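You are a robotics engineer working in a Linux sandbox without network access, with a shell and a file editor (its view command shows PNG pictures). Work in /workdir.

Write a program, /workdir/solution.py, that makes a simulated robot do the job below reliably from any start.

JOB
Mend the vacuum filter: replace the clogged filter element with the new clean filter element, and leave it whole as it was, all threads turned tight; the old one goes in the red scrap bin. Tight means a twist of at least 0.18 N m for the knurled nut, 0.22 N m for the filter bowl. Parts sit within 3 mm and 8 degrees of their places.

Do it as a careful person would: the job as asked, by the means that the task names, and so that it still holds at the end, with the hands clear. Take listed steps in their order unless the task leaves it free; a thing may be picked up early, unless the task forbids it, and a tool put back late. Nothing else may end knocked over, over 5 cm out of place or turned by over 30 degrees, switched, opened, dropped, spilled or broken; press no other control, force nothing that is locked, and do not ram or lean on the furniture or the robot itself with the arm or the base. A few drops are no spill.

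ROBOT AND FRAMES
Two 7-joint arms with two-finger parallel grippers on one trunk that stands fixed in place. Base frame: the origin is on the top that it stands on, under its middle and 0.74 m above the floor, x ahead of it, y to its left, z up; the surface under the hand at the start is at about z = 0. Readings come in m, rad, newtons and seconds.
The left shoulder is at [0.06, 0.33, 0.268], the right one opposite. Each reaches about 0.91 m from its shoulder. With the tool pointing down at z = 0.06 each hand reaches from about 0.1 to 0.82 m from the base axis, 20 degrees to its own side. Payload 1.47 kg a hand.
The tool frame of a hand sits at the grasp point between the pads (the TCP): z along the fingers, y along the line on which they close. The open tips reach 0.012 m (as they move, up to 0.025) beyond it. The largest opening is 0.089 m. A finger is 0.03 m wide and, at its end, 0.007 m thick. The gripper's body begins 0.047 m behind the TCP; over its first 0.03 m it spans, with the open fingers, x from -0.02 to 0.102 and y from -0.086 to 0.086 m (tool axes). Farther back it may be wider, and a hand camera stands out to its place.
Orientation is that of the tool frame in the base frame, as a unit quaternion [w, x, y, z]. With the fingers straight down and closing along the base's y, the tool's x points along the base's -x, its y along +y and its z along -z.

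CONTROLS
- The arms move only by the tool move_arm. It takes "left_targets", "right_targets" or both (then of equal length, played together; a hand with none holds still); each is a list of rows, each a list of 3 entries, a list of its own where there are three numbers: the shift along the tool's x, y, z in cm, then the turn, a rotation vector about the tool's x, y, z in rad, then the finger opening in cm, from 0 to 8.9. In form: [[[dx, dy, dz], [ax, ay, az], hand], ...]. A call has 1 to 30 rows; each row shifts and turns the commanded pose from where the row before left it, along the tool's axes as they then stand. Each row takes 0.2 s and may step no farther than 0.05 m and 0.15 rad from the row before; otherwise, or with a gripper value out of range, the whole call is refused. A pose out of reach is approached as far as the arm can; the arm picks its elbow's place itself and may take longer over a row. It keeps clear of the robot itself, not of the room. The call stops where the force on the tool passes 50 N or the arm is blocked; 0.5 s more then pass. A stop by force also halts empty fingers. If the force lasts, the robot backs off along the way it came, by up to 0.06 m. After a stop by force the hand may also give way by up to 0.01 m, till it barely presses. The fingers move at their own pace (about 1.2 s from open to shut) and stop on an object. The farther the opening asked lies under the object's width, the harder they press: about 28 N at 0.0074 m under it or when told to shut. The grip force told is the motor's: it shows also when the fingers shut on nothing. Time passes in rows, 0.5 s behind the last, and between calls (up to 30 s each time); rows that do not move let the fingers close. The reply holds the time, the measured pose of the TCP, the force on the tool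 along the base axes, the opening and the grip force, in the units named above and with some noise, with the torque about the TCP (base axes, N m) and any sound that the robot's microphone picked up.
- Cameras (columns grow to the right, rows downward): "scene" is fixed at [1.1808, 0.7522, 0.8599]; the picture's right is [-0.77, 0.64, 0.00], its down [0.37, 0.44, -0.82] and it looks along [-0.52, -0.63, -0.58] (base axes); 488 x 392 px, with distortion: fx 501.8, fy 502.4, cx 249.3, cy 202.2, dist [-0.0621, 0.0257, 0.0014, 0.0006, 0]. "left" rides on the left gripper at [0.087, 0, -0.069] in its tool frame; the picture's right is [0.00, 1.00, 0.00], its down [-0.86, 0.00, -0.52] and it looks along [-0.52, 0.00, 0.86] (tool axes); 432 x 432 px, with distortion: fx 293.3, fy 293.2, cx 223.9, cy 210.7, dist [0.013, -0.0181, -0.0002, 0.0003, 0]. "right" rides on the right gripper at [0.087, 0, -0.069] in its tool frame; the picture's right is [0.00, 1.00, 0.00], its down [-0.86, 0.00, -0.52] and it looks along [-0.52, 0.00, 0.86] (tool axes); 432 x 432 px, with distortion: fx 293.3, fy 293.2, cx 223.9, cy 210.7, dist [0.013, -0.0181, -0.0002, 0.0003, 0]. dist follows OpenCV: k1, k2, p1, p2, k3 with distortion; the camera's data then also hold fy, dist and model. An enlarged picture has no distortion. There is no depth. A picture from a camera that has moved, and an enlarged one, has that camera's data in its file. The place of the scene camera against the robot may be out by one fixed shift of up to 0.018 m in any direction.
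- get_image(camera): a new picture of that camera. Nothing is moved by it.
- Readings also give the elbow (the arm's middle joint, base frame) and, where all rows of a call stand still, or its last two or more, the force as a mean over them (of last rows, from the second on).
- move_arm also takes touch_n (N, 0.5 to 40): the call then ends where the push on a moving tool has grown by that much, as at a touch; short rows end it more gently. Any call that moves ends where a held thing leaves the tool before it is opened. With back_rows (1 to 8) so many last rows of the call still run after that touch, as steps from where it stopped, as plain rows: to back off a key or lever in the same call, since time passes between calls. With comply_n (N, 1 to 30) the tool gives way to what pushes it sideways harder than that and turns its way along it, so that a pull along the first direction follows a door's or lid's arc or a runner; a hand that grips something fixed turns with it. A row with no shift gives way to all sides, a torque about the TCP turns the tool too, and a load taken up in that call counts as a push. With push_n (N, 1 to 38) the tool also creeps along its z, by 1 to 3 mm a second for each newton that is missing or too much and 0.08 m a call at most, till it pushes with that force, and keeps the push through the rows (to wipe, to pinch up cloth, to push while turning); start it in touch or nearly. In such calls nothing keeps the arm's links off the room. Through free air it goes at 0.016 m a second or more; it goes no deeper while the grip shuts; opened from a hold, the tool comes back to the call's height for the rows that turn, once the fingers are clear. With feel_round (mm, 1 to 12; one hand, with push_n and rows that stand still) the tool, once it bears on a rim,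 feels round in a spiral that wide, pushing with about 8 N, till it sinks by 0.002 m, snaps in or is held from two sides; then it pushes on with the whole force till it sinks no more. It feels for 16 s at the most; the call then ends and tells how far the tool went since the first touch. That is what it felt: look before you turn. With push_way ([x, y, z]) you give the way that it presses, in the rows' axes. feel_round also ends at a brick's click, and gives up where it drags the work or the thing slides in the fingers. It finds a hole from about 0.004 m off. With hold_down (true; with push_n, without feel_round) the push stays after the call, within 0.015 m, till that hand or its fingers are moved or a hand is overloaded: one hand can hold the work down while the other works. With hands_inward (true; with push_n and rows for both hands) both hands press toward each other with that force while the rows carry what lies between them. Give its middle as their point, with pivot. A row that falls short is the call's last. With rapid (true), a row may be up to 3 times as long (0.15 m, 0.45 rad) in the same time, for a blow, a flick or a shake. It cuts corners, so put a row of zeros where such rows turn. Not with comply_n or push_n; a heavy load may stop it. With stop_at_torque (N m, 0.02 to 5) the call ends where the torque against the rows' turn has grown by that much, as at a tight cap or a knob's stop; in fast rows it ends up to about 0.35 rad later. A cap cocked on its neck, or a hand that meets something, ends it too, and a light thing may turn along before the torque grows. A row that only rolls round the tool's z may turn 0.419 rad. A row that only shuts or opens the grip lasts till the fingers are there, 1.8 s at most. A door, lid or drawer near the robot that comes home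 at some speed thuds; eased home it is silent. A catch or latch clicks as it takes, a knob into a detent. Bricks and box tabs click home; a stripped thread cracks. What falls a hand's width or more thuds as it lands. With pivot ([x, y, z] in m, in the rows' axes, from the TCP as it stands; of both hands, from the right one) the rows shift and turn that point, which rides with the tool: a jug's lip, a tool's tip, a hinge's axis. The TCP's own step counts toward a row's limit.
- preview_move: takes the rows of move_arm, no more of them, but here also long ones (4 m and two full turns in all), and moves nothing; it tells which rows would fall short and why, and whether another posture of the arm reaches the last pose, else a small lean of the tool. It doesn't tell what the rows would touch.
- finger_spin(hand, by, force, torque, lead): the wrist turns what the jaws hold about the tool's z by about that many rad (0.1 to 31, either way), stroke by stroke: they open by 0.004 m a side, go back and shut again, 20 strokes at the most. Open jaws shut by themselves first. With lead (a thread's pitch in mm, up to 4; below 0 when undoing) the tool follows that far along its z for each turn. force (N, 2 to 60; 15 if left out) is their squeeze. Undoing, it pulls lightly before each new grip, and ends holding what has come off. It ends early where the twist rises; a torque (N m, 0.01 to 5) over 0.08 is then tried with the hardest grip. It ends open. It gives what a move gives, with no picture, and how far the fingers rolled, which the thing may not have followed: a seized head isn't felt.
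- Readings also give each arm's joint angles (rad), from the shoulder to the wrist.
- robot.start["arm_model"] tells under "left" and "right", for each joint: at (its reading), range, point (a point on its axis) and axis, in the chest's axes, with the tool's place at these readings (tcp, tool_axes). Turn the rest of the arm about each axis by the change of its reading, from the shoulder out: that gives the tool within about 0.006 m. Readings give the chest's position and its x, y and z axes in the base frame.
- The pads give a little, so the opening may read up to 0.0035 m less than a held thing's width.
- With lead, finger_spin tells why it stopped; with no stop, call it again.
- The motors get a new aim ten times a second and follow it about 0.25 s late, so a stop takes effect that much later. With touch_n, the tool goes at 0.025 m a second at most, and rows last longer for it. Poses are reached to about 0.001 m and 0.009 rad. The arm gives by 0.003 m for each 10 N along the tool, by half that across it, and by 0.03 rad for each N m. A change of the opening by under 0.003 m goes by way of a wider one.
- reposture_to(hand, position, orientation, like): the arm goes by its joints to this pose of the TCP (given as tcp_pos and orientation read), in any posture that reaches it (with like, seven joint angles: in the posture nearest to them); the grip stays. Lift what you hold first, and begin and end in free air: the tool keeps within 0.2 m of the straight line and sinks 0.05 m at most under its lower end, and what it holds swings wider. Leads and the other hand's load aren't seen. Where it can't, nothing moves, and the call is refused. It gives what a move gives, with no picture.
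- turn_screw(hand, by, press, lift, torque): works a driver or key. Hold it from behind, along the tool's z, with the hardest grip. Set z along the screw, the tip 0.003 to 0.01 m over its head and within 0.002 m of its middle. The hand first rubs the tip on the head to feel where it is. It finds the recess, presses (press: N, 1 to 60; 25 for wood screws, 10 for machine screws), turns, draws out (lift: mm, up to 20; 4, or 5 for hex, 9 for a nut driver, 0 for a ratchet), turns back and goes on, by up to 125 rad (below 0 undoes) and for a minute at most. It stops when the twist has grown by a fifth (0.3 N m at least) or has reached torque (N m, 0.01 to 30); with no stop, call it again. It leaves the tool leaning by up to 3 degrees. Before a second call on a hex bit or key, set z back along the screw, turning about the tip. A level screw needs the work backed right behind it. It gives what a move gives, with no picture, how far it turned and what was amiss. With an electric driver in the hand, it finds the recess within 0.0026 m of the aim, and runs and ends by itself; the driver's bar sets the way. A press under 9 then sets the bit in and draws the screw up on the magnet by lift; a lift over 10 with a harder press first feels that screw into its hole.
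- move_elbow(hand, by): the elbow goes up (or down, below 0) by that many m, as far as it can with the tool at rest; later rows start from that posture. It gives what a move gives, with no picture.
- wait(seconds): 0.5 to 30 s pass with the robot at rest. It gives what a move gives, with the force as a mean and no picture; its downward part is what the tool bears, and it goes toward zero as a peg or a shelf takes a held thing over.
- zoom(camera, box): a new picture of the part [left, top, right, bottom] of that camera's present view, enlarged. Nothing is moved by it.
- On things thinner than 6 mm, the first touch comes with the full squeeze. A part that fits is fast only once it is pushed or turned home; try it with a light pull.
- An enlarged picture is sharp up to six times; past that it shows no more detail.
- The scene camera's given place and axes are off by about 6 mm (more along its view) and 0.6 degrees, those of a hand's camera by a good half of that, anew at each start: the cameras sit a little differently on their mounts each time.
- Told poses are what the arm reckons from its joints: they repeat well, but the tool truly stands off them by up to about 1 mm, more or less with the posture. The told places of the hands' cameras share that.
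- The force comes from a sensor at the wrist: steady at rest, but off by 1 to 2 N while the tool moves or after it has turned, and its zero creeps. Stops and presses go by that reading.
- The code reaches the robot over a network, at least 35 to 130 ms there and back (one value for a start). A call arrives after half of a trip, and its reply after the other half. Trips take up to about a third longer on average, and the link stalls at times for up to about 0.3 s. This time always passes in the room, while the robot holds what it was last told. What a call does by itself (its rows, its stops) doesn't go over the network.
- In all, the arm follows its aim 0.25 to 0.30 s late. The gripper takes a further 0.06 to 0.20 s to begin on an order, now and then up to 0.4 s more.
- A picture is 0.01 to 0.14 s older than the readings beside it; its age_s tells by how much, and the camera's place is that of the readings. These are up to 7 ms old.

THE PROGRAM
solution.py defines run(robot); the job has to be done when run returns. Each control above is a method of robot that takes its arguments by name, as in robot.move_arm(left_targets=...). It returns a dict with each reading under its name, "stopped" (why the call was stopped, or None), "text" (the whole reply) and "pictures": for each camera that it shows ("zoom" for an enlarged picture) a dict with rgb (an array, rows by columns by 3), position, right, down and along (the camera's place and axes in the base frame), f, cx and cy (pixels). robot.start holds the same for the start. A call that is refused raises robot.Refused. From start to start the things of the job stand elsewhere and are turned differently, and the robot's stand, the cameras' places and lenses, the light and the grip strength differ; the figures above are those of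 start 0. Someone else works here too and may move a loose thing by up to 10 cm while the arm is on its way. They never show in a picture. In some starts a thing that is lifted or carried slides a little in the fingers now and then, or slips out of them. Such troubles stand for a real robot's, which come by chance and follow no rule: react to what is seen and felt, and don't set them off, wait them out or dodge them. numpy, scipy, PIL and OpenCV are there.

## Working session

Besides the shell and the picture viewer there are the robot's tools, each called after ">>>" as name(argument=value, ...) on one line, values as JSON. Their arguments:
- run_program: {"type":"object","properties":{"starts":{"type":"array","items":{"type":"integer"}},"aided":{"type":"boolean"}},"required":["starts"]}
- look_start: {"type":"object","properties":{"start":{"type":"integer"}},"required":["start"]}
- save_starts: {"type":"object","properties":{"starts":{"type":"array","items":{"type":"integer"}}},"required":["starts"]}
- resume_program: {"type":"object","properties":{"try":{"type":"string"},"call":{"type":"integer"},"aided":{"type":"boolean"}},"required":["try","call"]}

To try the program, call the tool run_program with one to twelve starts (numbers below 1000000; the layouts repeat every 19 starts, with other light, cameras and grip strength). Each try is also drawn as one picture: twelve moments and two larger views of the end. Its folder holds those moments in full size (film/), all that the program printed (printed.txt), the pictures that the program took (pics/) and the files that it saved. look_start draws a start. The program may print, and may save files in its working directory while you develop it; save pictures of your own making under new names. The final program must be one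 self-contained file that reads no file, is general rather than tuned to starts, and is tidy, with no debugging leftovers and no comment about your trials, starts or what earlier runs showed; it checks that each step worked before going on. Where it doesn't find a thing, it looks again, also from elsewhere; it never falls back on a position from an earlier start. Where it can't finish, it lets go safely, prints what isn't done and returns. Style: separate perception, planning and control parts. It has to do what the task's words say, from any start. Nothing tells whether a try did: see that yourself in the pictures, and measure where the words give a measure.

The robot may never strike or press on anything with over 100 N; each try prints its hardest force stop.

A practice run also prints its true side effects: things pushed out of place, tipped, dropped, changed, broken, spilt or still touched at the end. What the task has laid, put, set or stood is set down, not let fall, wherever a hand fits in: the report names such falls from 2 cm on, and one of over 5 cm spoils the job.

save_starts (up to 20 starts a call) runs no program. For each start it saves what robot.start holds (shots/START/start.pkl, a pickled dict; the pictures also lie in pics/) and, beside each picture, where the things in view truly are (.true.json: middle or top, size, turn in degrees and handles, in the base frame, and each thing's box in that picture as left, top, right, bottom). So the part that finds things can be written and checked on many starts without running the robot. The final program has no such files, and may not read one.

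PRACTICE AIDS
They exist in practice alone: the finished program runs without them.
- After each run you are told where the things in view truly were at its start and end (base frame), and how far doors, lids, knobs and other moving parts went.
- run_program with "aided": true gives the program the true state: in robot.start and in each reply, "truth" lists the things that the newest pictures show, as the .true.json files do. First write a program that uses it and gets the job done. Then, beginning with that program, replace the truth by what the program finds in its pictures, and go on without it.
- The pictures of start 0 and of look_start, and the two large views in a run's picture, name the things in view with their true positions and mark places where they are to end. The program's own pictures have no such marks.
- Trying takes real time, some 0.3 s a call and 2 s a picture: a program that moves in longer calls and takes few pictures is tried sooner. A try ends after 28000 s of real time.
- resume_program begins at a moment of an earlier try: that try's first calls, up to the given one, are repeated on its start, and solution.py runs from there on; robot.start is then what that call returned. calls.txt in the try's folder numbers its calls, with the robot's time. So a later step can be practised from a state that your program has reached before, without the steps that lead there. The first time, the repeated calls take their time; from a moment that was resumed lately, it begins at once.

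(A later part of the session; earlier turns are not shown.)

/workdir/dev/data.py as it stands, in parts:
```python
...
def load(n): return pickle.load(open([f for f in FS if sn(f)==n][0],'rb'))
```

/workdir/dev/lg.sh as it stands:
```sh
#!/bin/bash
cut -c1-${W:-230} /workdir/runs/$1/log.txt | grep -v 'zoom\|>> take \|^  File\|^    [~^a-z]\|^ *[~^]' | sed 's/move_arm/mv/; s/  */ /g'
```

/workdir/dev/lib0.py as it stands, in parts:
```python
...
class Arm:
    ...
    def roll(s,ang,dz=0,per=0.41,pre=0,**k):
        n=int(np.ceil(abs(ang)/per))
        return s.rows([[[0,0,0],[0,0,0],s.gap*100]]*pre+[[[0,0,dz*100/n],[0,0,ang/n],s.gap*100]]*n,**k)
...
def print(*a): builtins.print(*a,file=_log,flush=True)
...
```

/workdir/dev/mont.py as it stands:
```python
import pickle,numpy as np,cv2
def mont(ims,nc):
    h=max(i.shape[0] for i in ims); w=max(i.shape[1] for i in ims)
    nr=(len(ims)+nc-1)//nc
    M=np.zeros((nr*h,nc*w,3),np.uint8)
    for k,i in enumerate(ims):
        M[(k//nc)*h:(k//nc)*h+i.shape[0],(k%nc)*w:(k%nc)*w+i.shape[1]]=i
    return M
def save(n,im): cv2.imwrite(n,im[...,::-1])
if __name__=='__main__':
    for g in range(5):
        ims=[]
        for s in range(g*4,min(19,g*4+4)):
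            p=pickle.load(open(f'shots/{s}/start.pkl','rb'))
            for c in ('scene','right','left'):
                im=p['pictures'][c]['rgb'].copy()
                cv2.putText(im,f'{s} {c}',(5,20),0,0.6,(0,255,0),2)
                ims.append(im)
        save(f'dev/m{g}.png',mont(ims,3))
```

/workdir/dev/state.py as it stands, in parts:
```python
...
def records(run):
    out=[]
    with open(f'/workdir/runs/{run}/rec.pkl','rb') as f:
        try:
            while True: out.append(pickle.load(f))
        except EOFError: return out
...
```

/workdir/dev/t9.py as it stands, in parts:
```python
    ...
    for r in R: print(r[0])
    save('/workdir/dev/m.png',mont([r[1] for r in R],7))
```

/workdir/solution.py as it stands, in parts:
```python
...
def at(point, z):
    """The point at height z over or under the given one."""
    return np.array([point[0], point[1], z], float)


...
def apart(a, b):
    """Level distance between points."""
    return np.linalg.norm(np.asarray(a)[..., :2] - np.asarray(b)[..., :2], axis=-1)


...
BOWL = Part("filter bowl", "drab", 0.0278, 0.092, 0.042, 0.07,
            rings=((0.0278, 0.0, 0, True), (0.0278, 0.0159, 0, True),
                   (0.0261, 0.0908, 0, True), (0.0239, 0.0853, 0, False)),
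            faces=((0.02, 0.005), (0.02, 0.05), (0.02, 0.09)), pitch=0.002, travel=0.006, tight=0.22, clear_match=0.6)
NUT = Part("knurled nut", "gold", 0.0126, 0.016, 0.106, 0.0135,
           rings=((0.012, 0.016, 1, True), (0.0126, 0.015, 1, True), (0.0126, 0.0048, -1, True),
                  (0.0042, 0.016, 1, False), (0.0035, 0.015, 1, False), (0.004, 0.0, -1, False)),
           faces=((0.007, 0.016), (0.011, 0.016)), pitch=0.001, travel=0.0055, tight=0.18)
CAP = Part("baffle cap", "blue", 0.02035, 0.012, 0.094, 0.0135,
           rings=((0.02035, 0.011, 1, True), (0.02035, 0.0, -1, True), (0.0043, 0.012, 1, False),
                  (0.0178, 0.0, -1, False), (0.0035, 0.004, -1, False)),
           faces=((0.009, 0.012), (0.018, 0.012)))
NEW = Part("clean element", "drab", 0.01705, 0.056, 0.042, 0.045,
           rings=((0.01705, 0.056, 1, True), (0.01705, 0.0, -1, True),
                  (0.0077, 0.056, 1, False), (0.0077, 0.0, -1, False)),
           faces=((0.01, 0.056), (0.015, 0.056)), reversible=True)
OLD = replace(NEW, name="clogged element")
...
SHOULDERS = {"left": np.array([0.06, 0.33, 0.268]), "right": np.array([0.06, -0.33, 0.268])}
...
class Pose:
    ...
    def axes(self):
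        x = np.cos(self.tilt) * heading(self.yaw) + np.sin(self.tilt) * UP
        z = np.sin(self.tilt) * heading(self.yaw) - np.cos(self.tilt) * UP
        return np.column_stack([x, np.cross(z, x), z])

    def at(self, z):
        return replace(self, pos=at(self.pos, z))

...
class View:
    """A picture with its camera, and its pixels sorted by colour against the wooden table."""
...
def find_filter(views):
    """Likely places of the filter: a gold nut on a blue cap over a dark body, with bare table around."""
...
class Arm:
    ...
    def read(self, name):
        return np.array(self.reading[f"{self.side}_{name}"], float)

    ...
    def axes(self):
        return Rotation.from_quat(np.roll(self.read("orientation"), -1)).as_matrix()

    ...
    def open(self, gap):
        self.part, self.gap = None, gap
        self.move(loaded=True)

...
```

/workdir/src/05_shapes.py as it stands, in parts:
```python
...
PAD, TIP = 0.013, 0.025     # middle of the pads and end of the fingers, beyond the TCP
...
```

```bash
cd /workdir/dev && cat > sol.py <<'EOF'
import sys,types,glob,pickle,time,numpy as np,cv2
sys.path.insert(0,'/workdir/dev')
from mont import mont,save
from state import records
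S=types.ModuleType('sol_'); sys.modules['sol_']=S
exec(compile(''.join(open(f).read() for f in sorted(glob.glob('/workdir/src/*.py'))),'/workdir/solution.py','exec'),S.__dict__)
globals().update({k:v for k,v in S.__dict__.items() if not k.startswith('__')})
np.set_printoptions(precision=3,suppress=True,linewidth=200)
NAMES={'filter bowl':BOWL,'knurled nut':NUT,'baffle cap':CAP,'clean filter element':NEW,'clogged filter element':OLD}
def tool(r,side): return np.array(r[side+'_tcp_pos']),Rotation.from_quat(np.roll(r[side+'_orientation'],-1)).as_matrix()
EOF
cat > t10.py <<'EOF'
from sol import *
import json
L=[(s,pickle.load(open(f'/workdir/shots/{s}/start.pkl','rb')),json.load(open(glob.glob(f'/workdir/shots/{s}/pics/*scene*.true.json')[0]))) for s in range(19)]
for r in ('021_start121','021_start133','021_start136','018_start102','018_start113','018_start114','018_start117'):
    st=pickle.load(open(f'/workdir/runs/{r}/rec.pkl','rb'))[3]; L.append((r,st,st['truth']))
for s,st,T in L:
    T=T if isinstance(T,list) else T.get('things',T)
    F=at([t for t in T if t['name']=='filter bowl'][0]['centre'],0)
    v=View(st['pictures']['scene']); a=v.eye-v.axes[2]*(v.eye[2]-0.05)/v.axes[2][2]
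    c=find_filter([v])
    print(s,'axis',(a-F)[:2],'dist',round(np.linalg.norm(v.eye-F),2),[int(apart(p,F)*1e3) for p in c],[int(apart(st[k+'_tcp_pos'],F)*1e3) for k in SHOULDERS])
EOF
python3 t10.py
```

```text
0 axis [-0.131 -0.09 ] dist 1.31 [20, 745, 625] [266, 269]
1 axis [-0.112 -0.056] dist 0.96 [11, 605, 635] [280, 250]
2 axis [0.059 0.001] dist 1.05 [325, 15, 310] [359, 180]
3 axis [-0.028 -0.092] dist 0.99 [19, 50, 10] [196, 134]
4 axis [0.075 0.25 ] dist 1.01 [33, 14, 195] [132, 163]
5 axis [0.03  0.002] dist 1.03 [21, 336, 392] [186, 129]
6 axis [-0.102 -0.028] dist 1.36 [11, 35, 615] [261, 238]
7 axis [-0.059  0.234] dist 1.14 [11, 193, 412] [378, 504]
8 axis [ 0.088 -0.062] dist 1.01 [15, 225, 195] [204, 199]
9 axis [-0.085 -0.147] dist 0.88 [13, 657, 743] [206, 269]
10 axis [0.108 0.227] dist 0.95 [5, 255, 230] [211, 134]
11 axis [0.099 0.119] dist 0.96 [19, 14, 296] [210, 164]
12 axis [0.033 0.127] dist 0.96 [15, 15, 612] [108, 134]
13 axis [-0.119 -0.003] dist 1.0 [10, 610, 580] [294, 263]
14 axis [0.03  0.273] dist 0.96 [21, 358, 516] [200, 152]
15 axis [ 0.128 -0.063] dist 0.94 [15, 15, 700] [205, 183]
16 axis [0.239 0.028] dist 1.26 [15, 15, 45] [282, 244]
17 axis [0.017 0.145] dist 1.01 [22, 10, 30] [154, 98]
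18 axis [-0.142 -0.04 ] dist 1.0 [43, 11, 816] [249, 266]
021_start121 axis [-0.043  0.256] dist 1.15 [5, 197, 172] [484, 504]
021_start133 axis [-0.14  -0.059] dist 0.94 [22, 640, 671] [312, 231]
021_start136 axis [ 0.085 -0.031] dist 1.02 [9, 20, 280] [183, 247]
018_start102 axis [-0.035  0.259] dist 1.15 [20, 156, 182] [447, 450]
018_start113 axis [-0.13  -0.013] dist 1.03 [18, 20, 630] [306, 248]
018_start114 axis [-0.107 -0.06 ] dist 0.96 [42, 640, 650] [267, 235]
018_start117 axis [0.064 0.1  ] dist 1.02 [11, 22, 445] [211, 208]
```

```bash
cd /workdir && for r in 021_start136 021_start121 021_start133; do echo $r; dev/lg.sh $r | grep -A1 'fit_held\|^ = grip' | grep 'fit_held\|= grip' | sed 's/\[\([a-z]*\) [a-z]*\]/\1/; s/ = fit_held \(.*\) \[\(0.[0-9][0-9]\).*/\1 \2/; s/ = grip Lie//; s/\]\[.*/]/' | tr '\n' ' ' | cut -c1-900; echo; done
```

```text
021_start136
[ 0.4 -0. 83.4] filter 0.71 [ 1.3 -0. 83.7] [ 0. 0. 27.1] knurled 0.94 [-0.1 0. 27.6] [-0.2 0. 27.1] baffle 0.91 [-0.7 -0. 27.5] [-0.2 0. 58.2] clogged 0.91 [-2.7 -0. 59.9] [20. -0. 53.4] clean 0.85 [19.4 -0. 54.7] [-0.3 -0. 57.7] clean 0.72 [-1. -0. 58.9] clean 0.68 [-2.8 0. 59.9] clean 0.71 [-1.8 -0. 58.4] [-0.1 0. 26.5] baffle 0.83 [-0.6 0. 26.8] baffle 0.85 [-0.4 0. 26.6] baffle 0.81 [-0.5 0. 26.3] [-0. 0. 26.] knurled 0.93 [-0.8 0. 26.5] [-0.2 -0. 83.4] filter 0.74 [-0.9 -0. 84.4] 

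021_start121
[ 0.3 0. 83.3] filter 0.77 [ 1.1 -0. 83.6] [-0. -0. 26.7] knurled 0.94 [-0.5 -0. 26.8] [-0. -0. 26.7] baffle 0.88 [-0.9 -0. 26.6] [ 1.8 0. 58.1] clogged 0.75 [ 1.8 0. 57.9] [-10.9 -0. 55.8] [-0.6 0. 57.8] clean 0.77 [-0.2 0. 59.1] [-0.1 0. 27.1] baffle 0.88 [-0.4 0. 27. ] [-0.3 0. 26.6] knurled 0.92 [ 0. -0. 27.] [ 0.6 -0. 83.1] filter 0.73 [ 0.5 -0. 83.3] 

021_start133
[-0.2 0. 82.5] filter 0.73 [ 0.5 -0. 82.8] [ 0.1 0. 26.1] knurled 0.91 [-3.2 -0. 26.3] [ 0.1 0. 26.4] baffle 0.84 [-0.6 -0. 26.6] [-0.2 -0. 58.7] [-0.3 0. 57.7] clogged 0.86 [-1.7 -0. 58.5] clogged 0.92 [-1.4 -0. 58.7] clogged 0.78 [-1.9 0. 58.5] clogged 0.78 [-1. -0. 58.5] clogged 0.74 [-1.8 0. 58.4] clogged 0.72 [-2.1 -0. 58.9] 
```

```bash
cd /workdir/dev && cat > slides.py <<'EOF'
from sol import *
for run in sys.argv[1:]:
  for d in sorted(glob.glob(f'/workdir/runs/{run}*')):
    R=records(d.split('/')[-1]); last={}; T={}
    print(d.split('/')[-1])
    for n,name,k,r in R:
        if isinstance(r,str) or name!='move_arm': continue
        for t in r.get('truth',[]):
            if t['name'] not in NAMES: continue
            p=NAMES[t['name']]
            for side in SHOULDERS:
                if side+'_targets' not in k: continue
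                pos,A=tool(r,side); loc=(np.array(t['centre'])-pos)@A
                held=abs(r[side+'_finger_gap']-2*p.radius)<0.0045 and r[side+'_finger_force']>8 and np.linalg.norm(loc)<0.07 and abs(loc[1])<0.004 and abs(loc[2]-(PAD+p.hold-p.height/2))<0.02
                key=(side,p.name)
                if held:
                    if key in last and (np.linalg.norm(loc-last[key][0])>0.002 or abs(t['tilt']-last[key][1])>2): print('  ',n,side,p.name,last[key][0]*1e3,last[key][1],'->',loc*1e3,t['tilt'],r[side+'_finger_force'],[a for a in k if 'targ' not in a])
                    last[key]=(loc,t['tilt'])
                else: last.pop(key,None)
EOF
python3 slides.py 018 021
```

```text
018_start102
018_start113
018_start114
018_start117
021_start121
   241 left clogged element [-3.666  0.104 29.206] 0 -> [-4.329 -0.343 29.19 ] 7 23.4 []
021_start133
   118 left knurled nut [-0.877 -0.028 19.297] 0 -> [-1.393  0.398 19.104] 12 27.0 []
   122 left knurled nut [-1.485 -0.585 18.707] 12 -> [-2.132 -0.274 17.906] 9 26.0 []
   124 left knurled nut [-2.132 -0.274 17.906] 9 -> [-1.378 -0.332 18.194] 0 26.4 []
   147 left clogged element [-0.31   0.132 30.099] 0 -> [-0.019  0.277 24.199] 0 27.4 []
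021_start136
```

```bash
cd /workdir && dev/lg.sh 021_start133 | sed -n '150,184p' | cut -c1-190 | sed 's/ q \[.*el [-0-9.]*//'; dev/lg.sh 021_start121 | awk '/>> scrap/{f=1} />> install \[baffle/{f=0} f' | sed 's/ q \[.*el [-0-9.]*//' | grep -v 'preview\|get_image' | cut -c1-150 | head -120
```

```text
 106 172.1 l mv 1 [579.7 -39.3 137.1] F [-0.6, 0.3, -0.5] Tz 0.03 gap 0.0252 26.7 
 107 173.4 l mv 1 [579.7 -39.3 137.1] F [0.2, 0.0, -0.2] Tz 0.01 gap 0.0364 0.0 
 108 176.6 l mv 13 [579.7 -39.7 136.8] F [-0.1, -0.1, -0.2] Tz -0.01 gap 0.0364 0.0 
 = fit_on_stud [knurled nut] [0.9561,Lie[579.7 -39.9 110.3][0. 0. 1.]] 0.2s
 110 178.4 l mv 1 [579.7 -39.8 137.1] F [0.5, -1.2, -0.1] Tz 0.0 gap 0.026 26.7 
 111 181.8 l mv 14 [579.8 -39.9 138.1] F [0.8, -0.3, -4.9] Tz -0.01 gap 0.0256 26.8 
 T knurled nut [0.58, -0.04, 0.119] tilt 0 yaw -145.0 [0.111, 0.127]
 112 183.0 l mv 3 {'touch_n': 4} [579.8 -39.9 138.1] F [-0.9, 0.3, -2.1] Tz 0.02 gap 0.0256 26.2 {'stopped': '3 (left hand): touch'}
 113 183.9 l mv 1 [579.8 -39.8 138.1] F [-0.5, 0.1, 0.0] Tz 0.02 gap 0.0256 26.5 
 114 185.1 l mv 1 [579.8 -39.9 138.1] F [0.4, 0.0, 0.2] Tz 0.0 gap 0.0356 0.1 
 115 188.4 l mv 13 [579.2 -39.3 136.8] F [-0.2, 0.0, -0.6] Tz 0.01 gap 0.0356 0.1 
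 = fit_on_stud [knurled nut] [0.9566,Lie[579.7 -39.9 111.6][ 0. -0. 1.]] 0.2s
 117 190.1 l mv 1 [579.2 -39.9 138.3] F [0.4, -2.0, -0.2] Tz 0.0 gap 0.0256 28.4 
 118 193.7 l mv 14 [579.8 -40.1 141.1] F [0.0, -0.4, -0.6] Tz 0.0 gap 0.0252 27.0 
 T knurled nut [0.581, -0.041, 0.122] tilt 12 yaw 178.0 [0.111, 0.134]
 119 194.9 l mv 3 {'touch_n': 4} [579.5 -39.6 146.2] F [0.2, 0.0, -0.2] Tz 0.0 gap 0.0252 26.8 
 T knurled nut [0.581, -0.041, 0.127] tilt 12 yaw 178.0 [0.116, 0.139]
 = grip Lie[ 0.1 0. 26.1][-0. -0. -1.]
 120 195.8 l mv 1 [579.5 -39.4 153.7] F [-0.1, 0.2, -0.2] Tz 0.0 gap 0.0252 26.9 
 T knurled nut [0.58, -0.041, 0.135] tilt 12 yaw 178.0 [0.123, 0.146]
>> put_aside [left]
 T knurled nut [0.581, -0.041, 0.135] tilt 12 yaw 178.0 [0.123, 0.146]
 = reachable [[0.1624,Pose[419.7 60. 26.1],1.76,0.00]] [0.1624,Pose[419.7 60. 26.1],1.76,0.00] 0.3s
 122 200.3 l mv 10 [418.9 59.2 125.9] F [-0.3, 0.2, 0.0] Tz 0.0 gap 0.0252 26.0 
 T knurled nut [0.419, 0.057, 0.108] tilt 9 yaw 147.0 [0.097, 0.118]
 = fit_held [knurled nut] [0.9198,Lie[419.2 55.9 99.6][-0.03 0.15 0.99]] 0.3s
 = grip Lie[-3.2 -0. 26.3][ 0.15 0. -0.99]
 124 201.8 l mv 2 [418.6 54.8 126.2] F [-0.2, 0.1, -0.8] Tz 0.0 gap 0.0252 26.4 
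 T knurled nut [0.418, 0.056, 0.108] tilt 0 yaw 147.0 [0.1, 0.116]
>> set_down [Pose[419.7 60. 26.1],1.76,0.00,0.0442]
 125 207.0 l mv 22 {'touch_n': 3} [418.6 55.3 27.3] F [-0.7, 0.6, 1.1] Tz 0.0 gap 0.0252 26.5 {'stopped': '22 (left hand): touch'}
 T knurled nut [0.418, 0.056, 0.009] tilt 0 yaw 147.0 [0.001, 0.017]
 126 208.2 l mv 1 [418.6 55.3 27.3] F [0.2, 0.2, 0.2] Tz 0.02 gap 0.0439 0.2 
 T knurled nut [0.418, 0.056, 0.008] tilt 0 yaw 146.0 [0.0, 0.016]
 127 209.8 l mv 4 [418.4 55.8 126.1] F [-0.2, 0.4, -0.1] Tz 0.01 gap 0.0439 0.1 
>> scrap []
>> plan_scrapping []
 = reachable [[-0.0008,Pose[ 8.4 186.6 59.7],-0.93,-0.45]] [-0.0008,Pose[ 8.4 186.6 59.7],-0.93,-0.45] 0.6s
 195 318.7 r mv 16 [ 419.8 -330.7 328. ] F [-1.0, -0.1, 0.3] Tz -0.01 gap 0.0601 0.0 
 196 321.3 r mv 10 [ 279.7 -329.6 629.5] F [-0.5, -0.3, 0.2] Tz -0.01 gap 0.0601 0.0 
 = reachable [[0.0139,Pose[ 25.6 191.5 60.6],-1.32,-0.25]] [0.0097,Pose[ 26. 191.6 60.6],-4.32,0.25] 4.2s
 = plan_scrapping [] [left,0.2500] 8.1s
>> take_off [clogged element,0.0000]
 202 328.7 l mv 8 [392.3 467. 330.7] F [2.5, 5.0, 2.2] Tz -0.02 gap 0.0888 0.0 
 203 331.2 l mv 9 [263.5 413.7 629.9] F [2.4, 4.7, 1.7] Tz -0.03 gap 0.0888 0.0 
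 = reachable [[0.0247,Pose[139.7 78.9 100. ],1.38,0.00]] [0.0247,Pose[139.7 78.9 100. ],1.38,0.00] 0.8s
 205 336.8 r mv 16 [138. 78. 150.8] F [-0.3, -0.1, 0.3] Tz 0.01 gap 0.0528 0.0 
 206 337.9 r move_elbow 0 {'hand': 'right', 'by': 0.2} [138.6 78. 151. ] F [-0.5, -0.1, 0.0] Tz 0.01 gap 0.0528 0.0 
 = fit_on_stud [clogged element] [0.8148,Lie[139.5 78.4 41.1][-0. 0. 1.]] 0.2s
 208 341.2 r mv 12 {'touch_n': 6} [138.1 77.5 99.3] F [0.0, 0.0, 0.0] Tz 0.0 gap 0.0528 0.1 
 209 342.6 r mv 1 [138.3 77.5 99.2] F [0.0, 0.2, 0.5] Tz 0.0 gap 0.0332 23.4 
 T clogged filter element [0.139, 0.08, 0.07] tilt 1 yaw -89.0 [0.042, 0.098]
 = grip Lie[ 1.8 0. 58.1][-0. 0. -1.]
 210 344.1 r mv 4 [137.8 78.5 186. ] F [0.1, 0.1, -0.4] Tz 0.0 gap 0.0332 23.1 
 T clogged filter element [0.139, 0.081, 0.157] tilt 1 yaw -89.0 [0.129, 0.185]
>> fetch [clogged element,left,0.2500]
>> put_aside [left]
 = reachable [[0.1379,Pose[ 308.2 -181.9 58.1],0.54,0.00]] [0.1379,Pose[ 308.2 -181.9 58.1],0.54,0.00] 0.4s
 212 350.1 r mv 14 [ 308. -182. 159.7] F [-0.5, -0.1, 0.2] Tz 0.01 gap 0.0332 22.8 
 T clogged filter element [0.311, -0.181, 0.131] tilt 1 yaw -137.0 [0.102, 0.159]
 213 351.1 r move_elbow 0 {'hand': 'right', 'by': 0.2} [ 307.6 -182.3 159.7] F [-0.2, -0.2, 0.0] Tz 0.01 gap 0.0332 22.7 
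 T clogged filter element [0.31, -0.181, 0.131] tilt 1 yaw -137.0 [0.102, 0.159]
 = fit_held [clogged element] [0.7536,Lie[ 309.5 -182.5 101.8][0. 0. 1.]] 0.4s
 = grip Lie[ 1.8 0. 57.9][-0. -0. -1.]
>> set_down [Pose[ 308.2 -181.9 58.1],0.54,0.00,0.0531]
 215 357.0 r mv 23 {'touch_n': 3} [ 309.2 -182.1 57.1] F [0.0, 0.0, 0.9] Tz 0.0 gap 0.0332 23.0 {'stopped': '23 (right hand): touch'}
 T clogged filter element [0.311, -0.181, 0.028] tilt 0 yaw -137.0 [0.0, 0.056]
 216 358.3 r mv 1 [ 308.2 -181.7 57. ] F [-0.2, -0.2, 0.2] Tz 0.0 gap 0.0532 0.1 
 217 359.6 r mv 3 [ 307.2 -181.8 125.2] F [0.0, 0.0, -0.2] Tz 0.0 gap 0.0532 0.0 
>> locate [clogged element,[[ 0.3108 -0.1811 0.028 ]]]
>> examine [clogged element,[ 0.3108 -0.1811 0.028 ]]
 218 363.8 r mv 15 [ 309.7 -179.9 188.2] F [0.4, 0.1, -0.2] Tz -0.01 gap 0.0888 0.1 
 219 365.0 r move_elbow 0 {'hand': 'right', 'by': 0.2} [ 309.8 -179.9 187.3] F [0.4, 0.2, -0.3] Tz 0.0 gap 0.0888 0.1 
 221 367.4 r mv 7 [ 310. -179.5 188.7] F [-0.1, 0.1, 0.0] Tz -0.01 gap 0.0888 0.1 
 223 369.7 r mv 6 [ 310. -179.5 188.5] F [1.2, 0.4, -0.5] Tz 0.0 gap 0.0888 0.1 
 224 370.8 r move_elbow 0 {'hand': 'right', 'by': 0.2} [ 309.9 -179.6 188.3] F [1.0, 0.4, -0.9] Tz 0.0 gap 0.0888 0.0 
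 = fit_anyhow [clogged element] [0.9350,Lie[ 311.1 -181.8 -0. ][-0. 0. 1.]] 1.2s
 = examine [clogged element] [0.9350,Lie[ 311.1 -181.8 -0. ][-0. 0. 1.]] 2.2s
>> pick_up [clogged element,left,0.2500]
 226 377.7 r mv 20 [ 419. -330.4 330.7] F [-0.1, 0.1, -0.2] Tz 0.0 gap 0.0888 0.1 
 227 380.1 r mv 9 [ 278.4 -329.9 629.9] F [0.1, 0.0, -0.4] Tz -0.01 gap 0.0888 0.1 
 = reachable [[0.0250,Pose[ 309.6 -178.9 57.6],-1.11,0.25]] [0.0250,Pose[ 309.6 -178.9 57.6],-1.11,0.25] 1.2s
 = reachable [[0.0250,Pose[ 309.6 -178.9 57.6],-1.11,0.25]] [0.0250,Pose[ 309.6 -178.9 57.6],-1.11,0.25] 1.2s
 230 389.0 l mv 18 [ 309. -179. 127.2] F [1.9, 3.7, 1.3] Tz -0.13 gap 0.0608 0.0 
 231 390.4 l move_elbow 0 {'hand': 'left', 'by': 0.2} [ 309.2 -179. 126.7] F [1.8, 3.6, 1.3] Tz -0.13 gap 0.0608 0.1 
 = fit_near [clogged element] [0.9623,Lie[ 306.8 -183. -1.8][ 0. -0. 1.]] 0.2s
 233 392.6 l mv 2 [ 305.6 -179. 125.7] F [2.0, 3.7, 1.5] Tz -0.13 gap 0.0608 0.1 
 234 396.0 l mv 14 {'touch_n': 4} [ 306.1 -180. 56.7] F [0.0, -0.2, 0.0] Tz 0.0 gap 0.0608 0.1 
 = fit_near [clogged element] [0.9402,Lie[ 307.3 -182.8 -2. ][ 0. -0. 1.]] 0.2s
 236 397.8 l mv 1 [ 305.9 -179.9 56.8] F [-0.1, -0.3, 0.5] Tz 0.0 gap 0.0328 22.1 
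 T clogged filter element [0.307, -0.183, 0.028] tilt 0 yaw -139.0 [0.0, 0.056]
 = grip Lie[-10.9 -0. 55.8][ 0.25 0. -0.97]
 237 399.3 l mv 4 [ 305.5 -179.6 155.2] F [0.0, -0.1, -0.2] Tz 0.0 gap 0.0328 22.6 
 T clogged filter element [0.307, -0.183, 0.126] tilt 0 yaw -139.0 [0.098, 0.155]
>> put_in_bin []
 T clogged filter element [0.307, -0.183, 0.127] tilt 0 yaw -139.0 [0.099, 0.155]
 = reachable [[0.0132,Pose[ 25.4 191.5 59.8],-4.52,0.25]] [0.0071,Pose[ 16.2 194.1 61. ],-4.32,0.37] 2.3s
 241 409.2 l mv 27 [ 17.8 196.2 155.8] F [-3.6, -5.9, -3.1] Tz -0.27 gap 0.0328 23.4 
 T clogged filter element [0.015, 0.202, 0.127] tilt 7 yaw 37.0 [0.097, 0.158]
 242 410.5 l move_elbow 0 {'hand': 'left', 'by': 0.2} [ 18. 195.7 155.6] F [-3.5, -5.7, -3.3] Tz -0.27 gap 0.0328 22.4 
>> set_down [Pose[ 16.2 194.1 61. ],-4.32,0.37,0.0441]
 244 415.6 l mv 22 {'touch_n': 3} [ 18.3 194.7 60.9] F [0.1, 0.4, 1.5] Tz 0.01 gap 0.0328 22.7 {'stopped': '22 (left hand): touch'}
 T clogged filter element [0.016, 0.201, 0.033] tilt 7 yaw 37.0 [0.002, 0.063]
 T red scrap bin [0.008, 0.198, 0.038] tilt 0 yaw -82.0 [0.0, 0.075]
 245 416.7 l mv 1 [ 18.3 194.8 60.8] F [0.0, 0.1, 0.0] Tz 0.0 gap 0.044 0.1 
 T clogged filter element [0.014, 0.205, 0.031] tilt 0 yaw 37.0 [0.003, 0.059]
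 246 418.0 l mv 3 [ 18.5 195.6 127.5] F [0.0, -0.3, 0.2] Tz -0.01 gap 0.044 0.0 
>> install [clean element]
>> fetch [clean element,right,0.0000]
>> pick_up [clean element,right,0.0000]
 247 426.3 l mv 30 [257.3 368.6 400.1] F [3.3, 5.8, 3.2] Tz -0.11 gap 0.044 0.0 
 248 430.0 l mv 15 [392.7 465.9 330.2] F [4.0, 7.1, 3.6] Tz -0.04 gap 0.044 0.1 
 249 431.3 l move_elbow 0 {'hand': 'left', 'by': 0.2} [393.2 465.8 330.3] F [4.0, 6.9, 3.6] Tz -0.03 gap 0.044 0.0 
 250 433.8 l mv 9 [262. 414.2 630.6] F [3.9, 7.1, 3.3] Tz -0.03 gap 0.044 0.0 
 = reachable [[-0.0058,Pose[ 31.1 -84.5 58. ],-0.71,0.00]] [-0.0058,Pose[ 31.1 -84.5 58. ],-0.71,0.00] 0.8s
 = reachable [[-0.0058,Pose[ 31.1 -84.5 58. ],-0.71,0.00]] [-0.0058,Pose[ 31.1 -84.5 58. ],-0.71,0.00] 1.0s
 253 440.1 r mv 16 [ 32. -82.3 124.9] F [-0.1, 0.1, 0.3] Tz -0.01 gap 0.0528 0.0 
 254 441.6 r move_elbow 0 {'hand': 'right', 'by': 0.2} [ 31.6 -82. 125.2] F [0.0, -0.2, 0.1] Tz -0.01 gap 0.0528 0.1 
 = fit_near [clean element] [0.9388,Lie[ 30.7 -83.1 -0. ][0. 0. 1.]] 0.2s
 256 442.9 r mv 2 [ 31.3 -83. 125.2] F [0.0, -0.1, 0.2] Tz -0.01 gap 0.0528 0.0 
 257 446.7 r mv 14 {'touch_n': 4} [ 31.1 -83.3 57.7] F [-0.3, 0.0, -0.3] Tz 0.0 gap 0.0528 0.1 
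 = fit_near [clean element] [0.9088,Lie[ 30.5 -83. -0. ][0. 0. 1.]] 0.1s
 259 448.4 r mv 1 [ 30.9 -83.4 57.8] F [-0.1, -0.2, 0.3] Tz 0.0 gap 0.0336 23.6 
 T clean filter element [0.03, -0.083, 0.028] tilt 0 yaw 27.0 [0.0, 0.056]
 = grip Lie[-0.6 0. 57.8][ 0. -0. -1.]
 260 449.9 r mv 4 [ 30.4 -83.6 157.4] F [0.2, 0.1, 0.0] Tz 0.0 gap 0.0336 24.7 
 T clean filter element [0.03, -0.083, 0.128] tilt 0 yaw 27.0 [0.1, 0.156]
>> put_on []
 = reachable [[0.0248,Pose[140. 78.5 99.8],-1.02,0.00]] [0.0248,Pose[140. 78.5 99.8],-1.02,0.00] 0.3s
 262 455.7 r mv 22 [140. 78.6 186. ] F [0.2, 0.0, 0.0] Tz 0.01 gap 0.0336 23.7 
 T clean filter element [0.14, 0.079, 0.156] tilt 0 yaw 9.0 [0.128, 0.184]
 = fit_held [clean element] [0.7788,Lie[139.5 78.3 126.9][-0. -0. 1.]] 0.3s
 = grip Lie[-0.2 0. 59.1][ 0. 0. -1.]
 264 457.0 r mv 1 [140.3 78.2 178.5] F [0.1, 0.2, -0.1] Tz 0.01 gap 0.0336 24.2 
 T clean filter element [0.14, 0.079, 0.149] tilt 0 yaw 9.0 [0.121, 0.177]
 265 461.3 r mv 17 {'touch_n': 7} [140.6 79.2 99.7] F [-0.2, -0.2, 0.7] Tz 0.01 gap 0.0336 23.4 {'stopped': '17 (right hand): touch'}
 T clean filter element [0.14, 0.08, 0.07] tilt 0 yaw 9.0 [0.042, 0.098]
 266 462.8 r mv 1 [140.6 79.2 99.6] F [0.1, 0.0, 0.0] Tz -0.01 gap 0.0524 0.0 
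 267 464.0 r mv 3 [140. 78.8 152.7] F [0.0, 0.1, 0.0] Tz 0.0 gap 0.0524 0.0 
 = fit_on_stud [clean element] [0.7935,Lie[140. 79.1 41.5][0. 0. 1.]] 0.2s
```

```bash
cd /workdir/dev && cat > show.py <<'EOF'
from sol import *
ims=[]
nc=int(sys.argv[1]); size=int(sys.argv[2])
for a in sys.argv[3:]:
    run,calls=a.split(':'); run=glob.glob(f'/workdir/runs/*{run}')[-1].split('/')[-1]
    want=set()
    for c in calls.split(','):
        lo,_,hi=c.partition('-'); want|=set(range(int(lo),int(hi or lo)+1))
    for n,name,k,r in records(run):
        if n in want and not isinstance(r,str) and name in('zoom','get_image'):
            for cam,p in r['pictures'].items():
                im=cv2.resize(np.asarray(p['rgb']),(size,size),interpolation=cv2.INTER_AREA); cv2.putText(im,f'{run[9:]}:{n}',(2,12),0,.45,(0,255,0)); ims.append(im)
save('/workdir/dev/m.png',mont(ims,nc)); print(len(ims))
EOF
python3 show.py 6 260 021_start121:84-90,220-225 021_start133:30-34,151-155
```

```text
12
```

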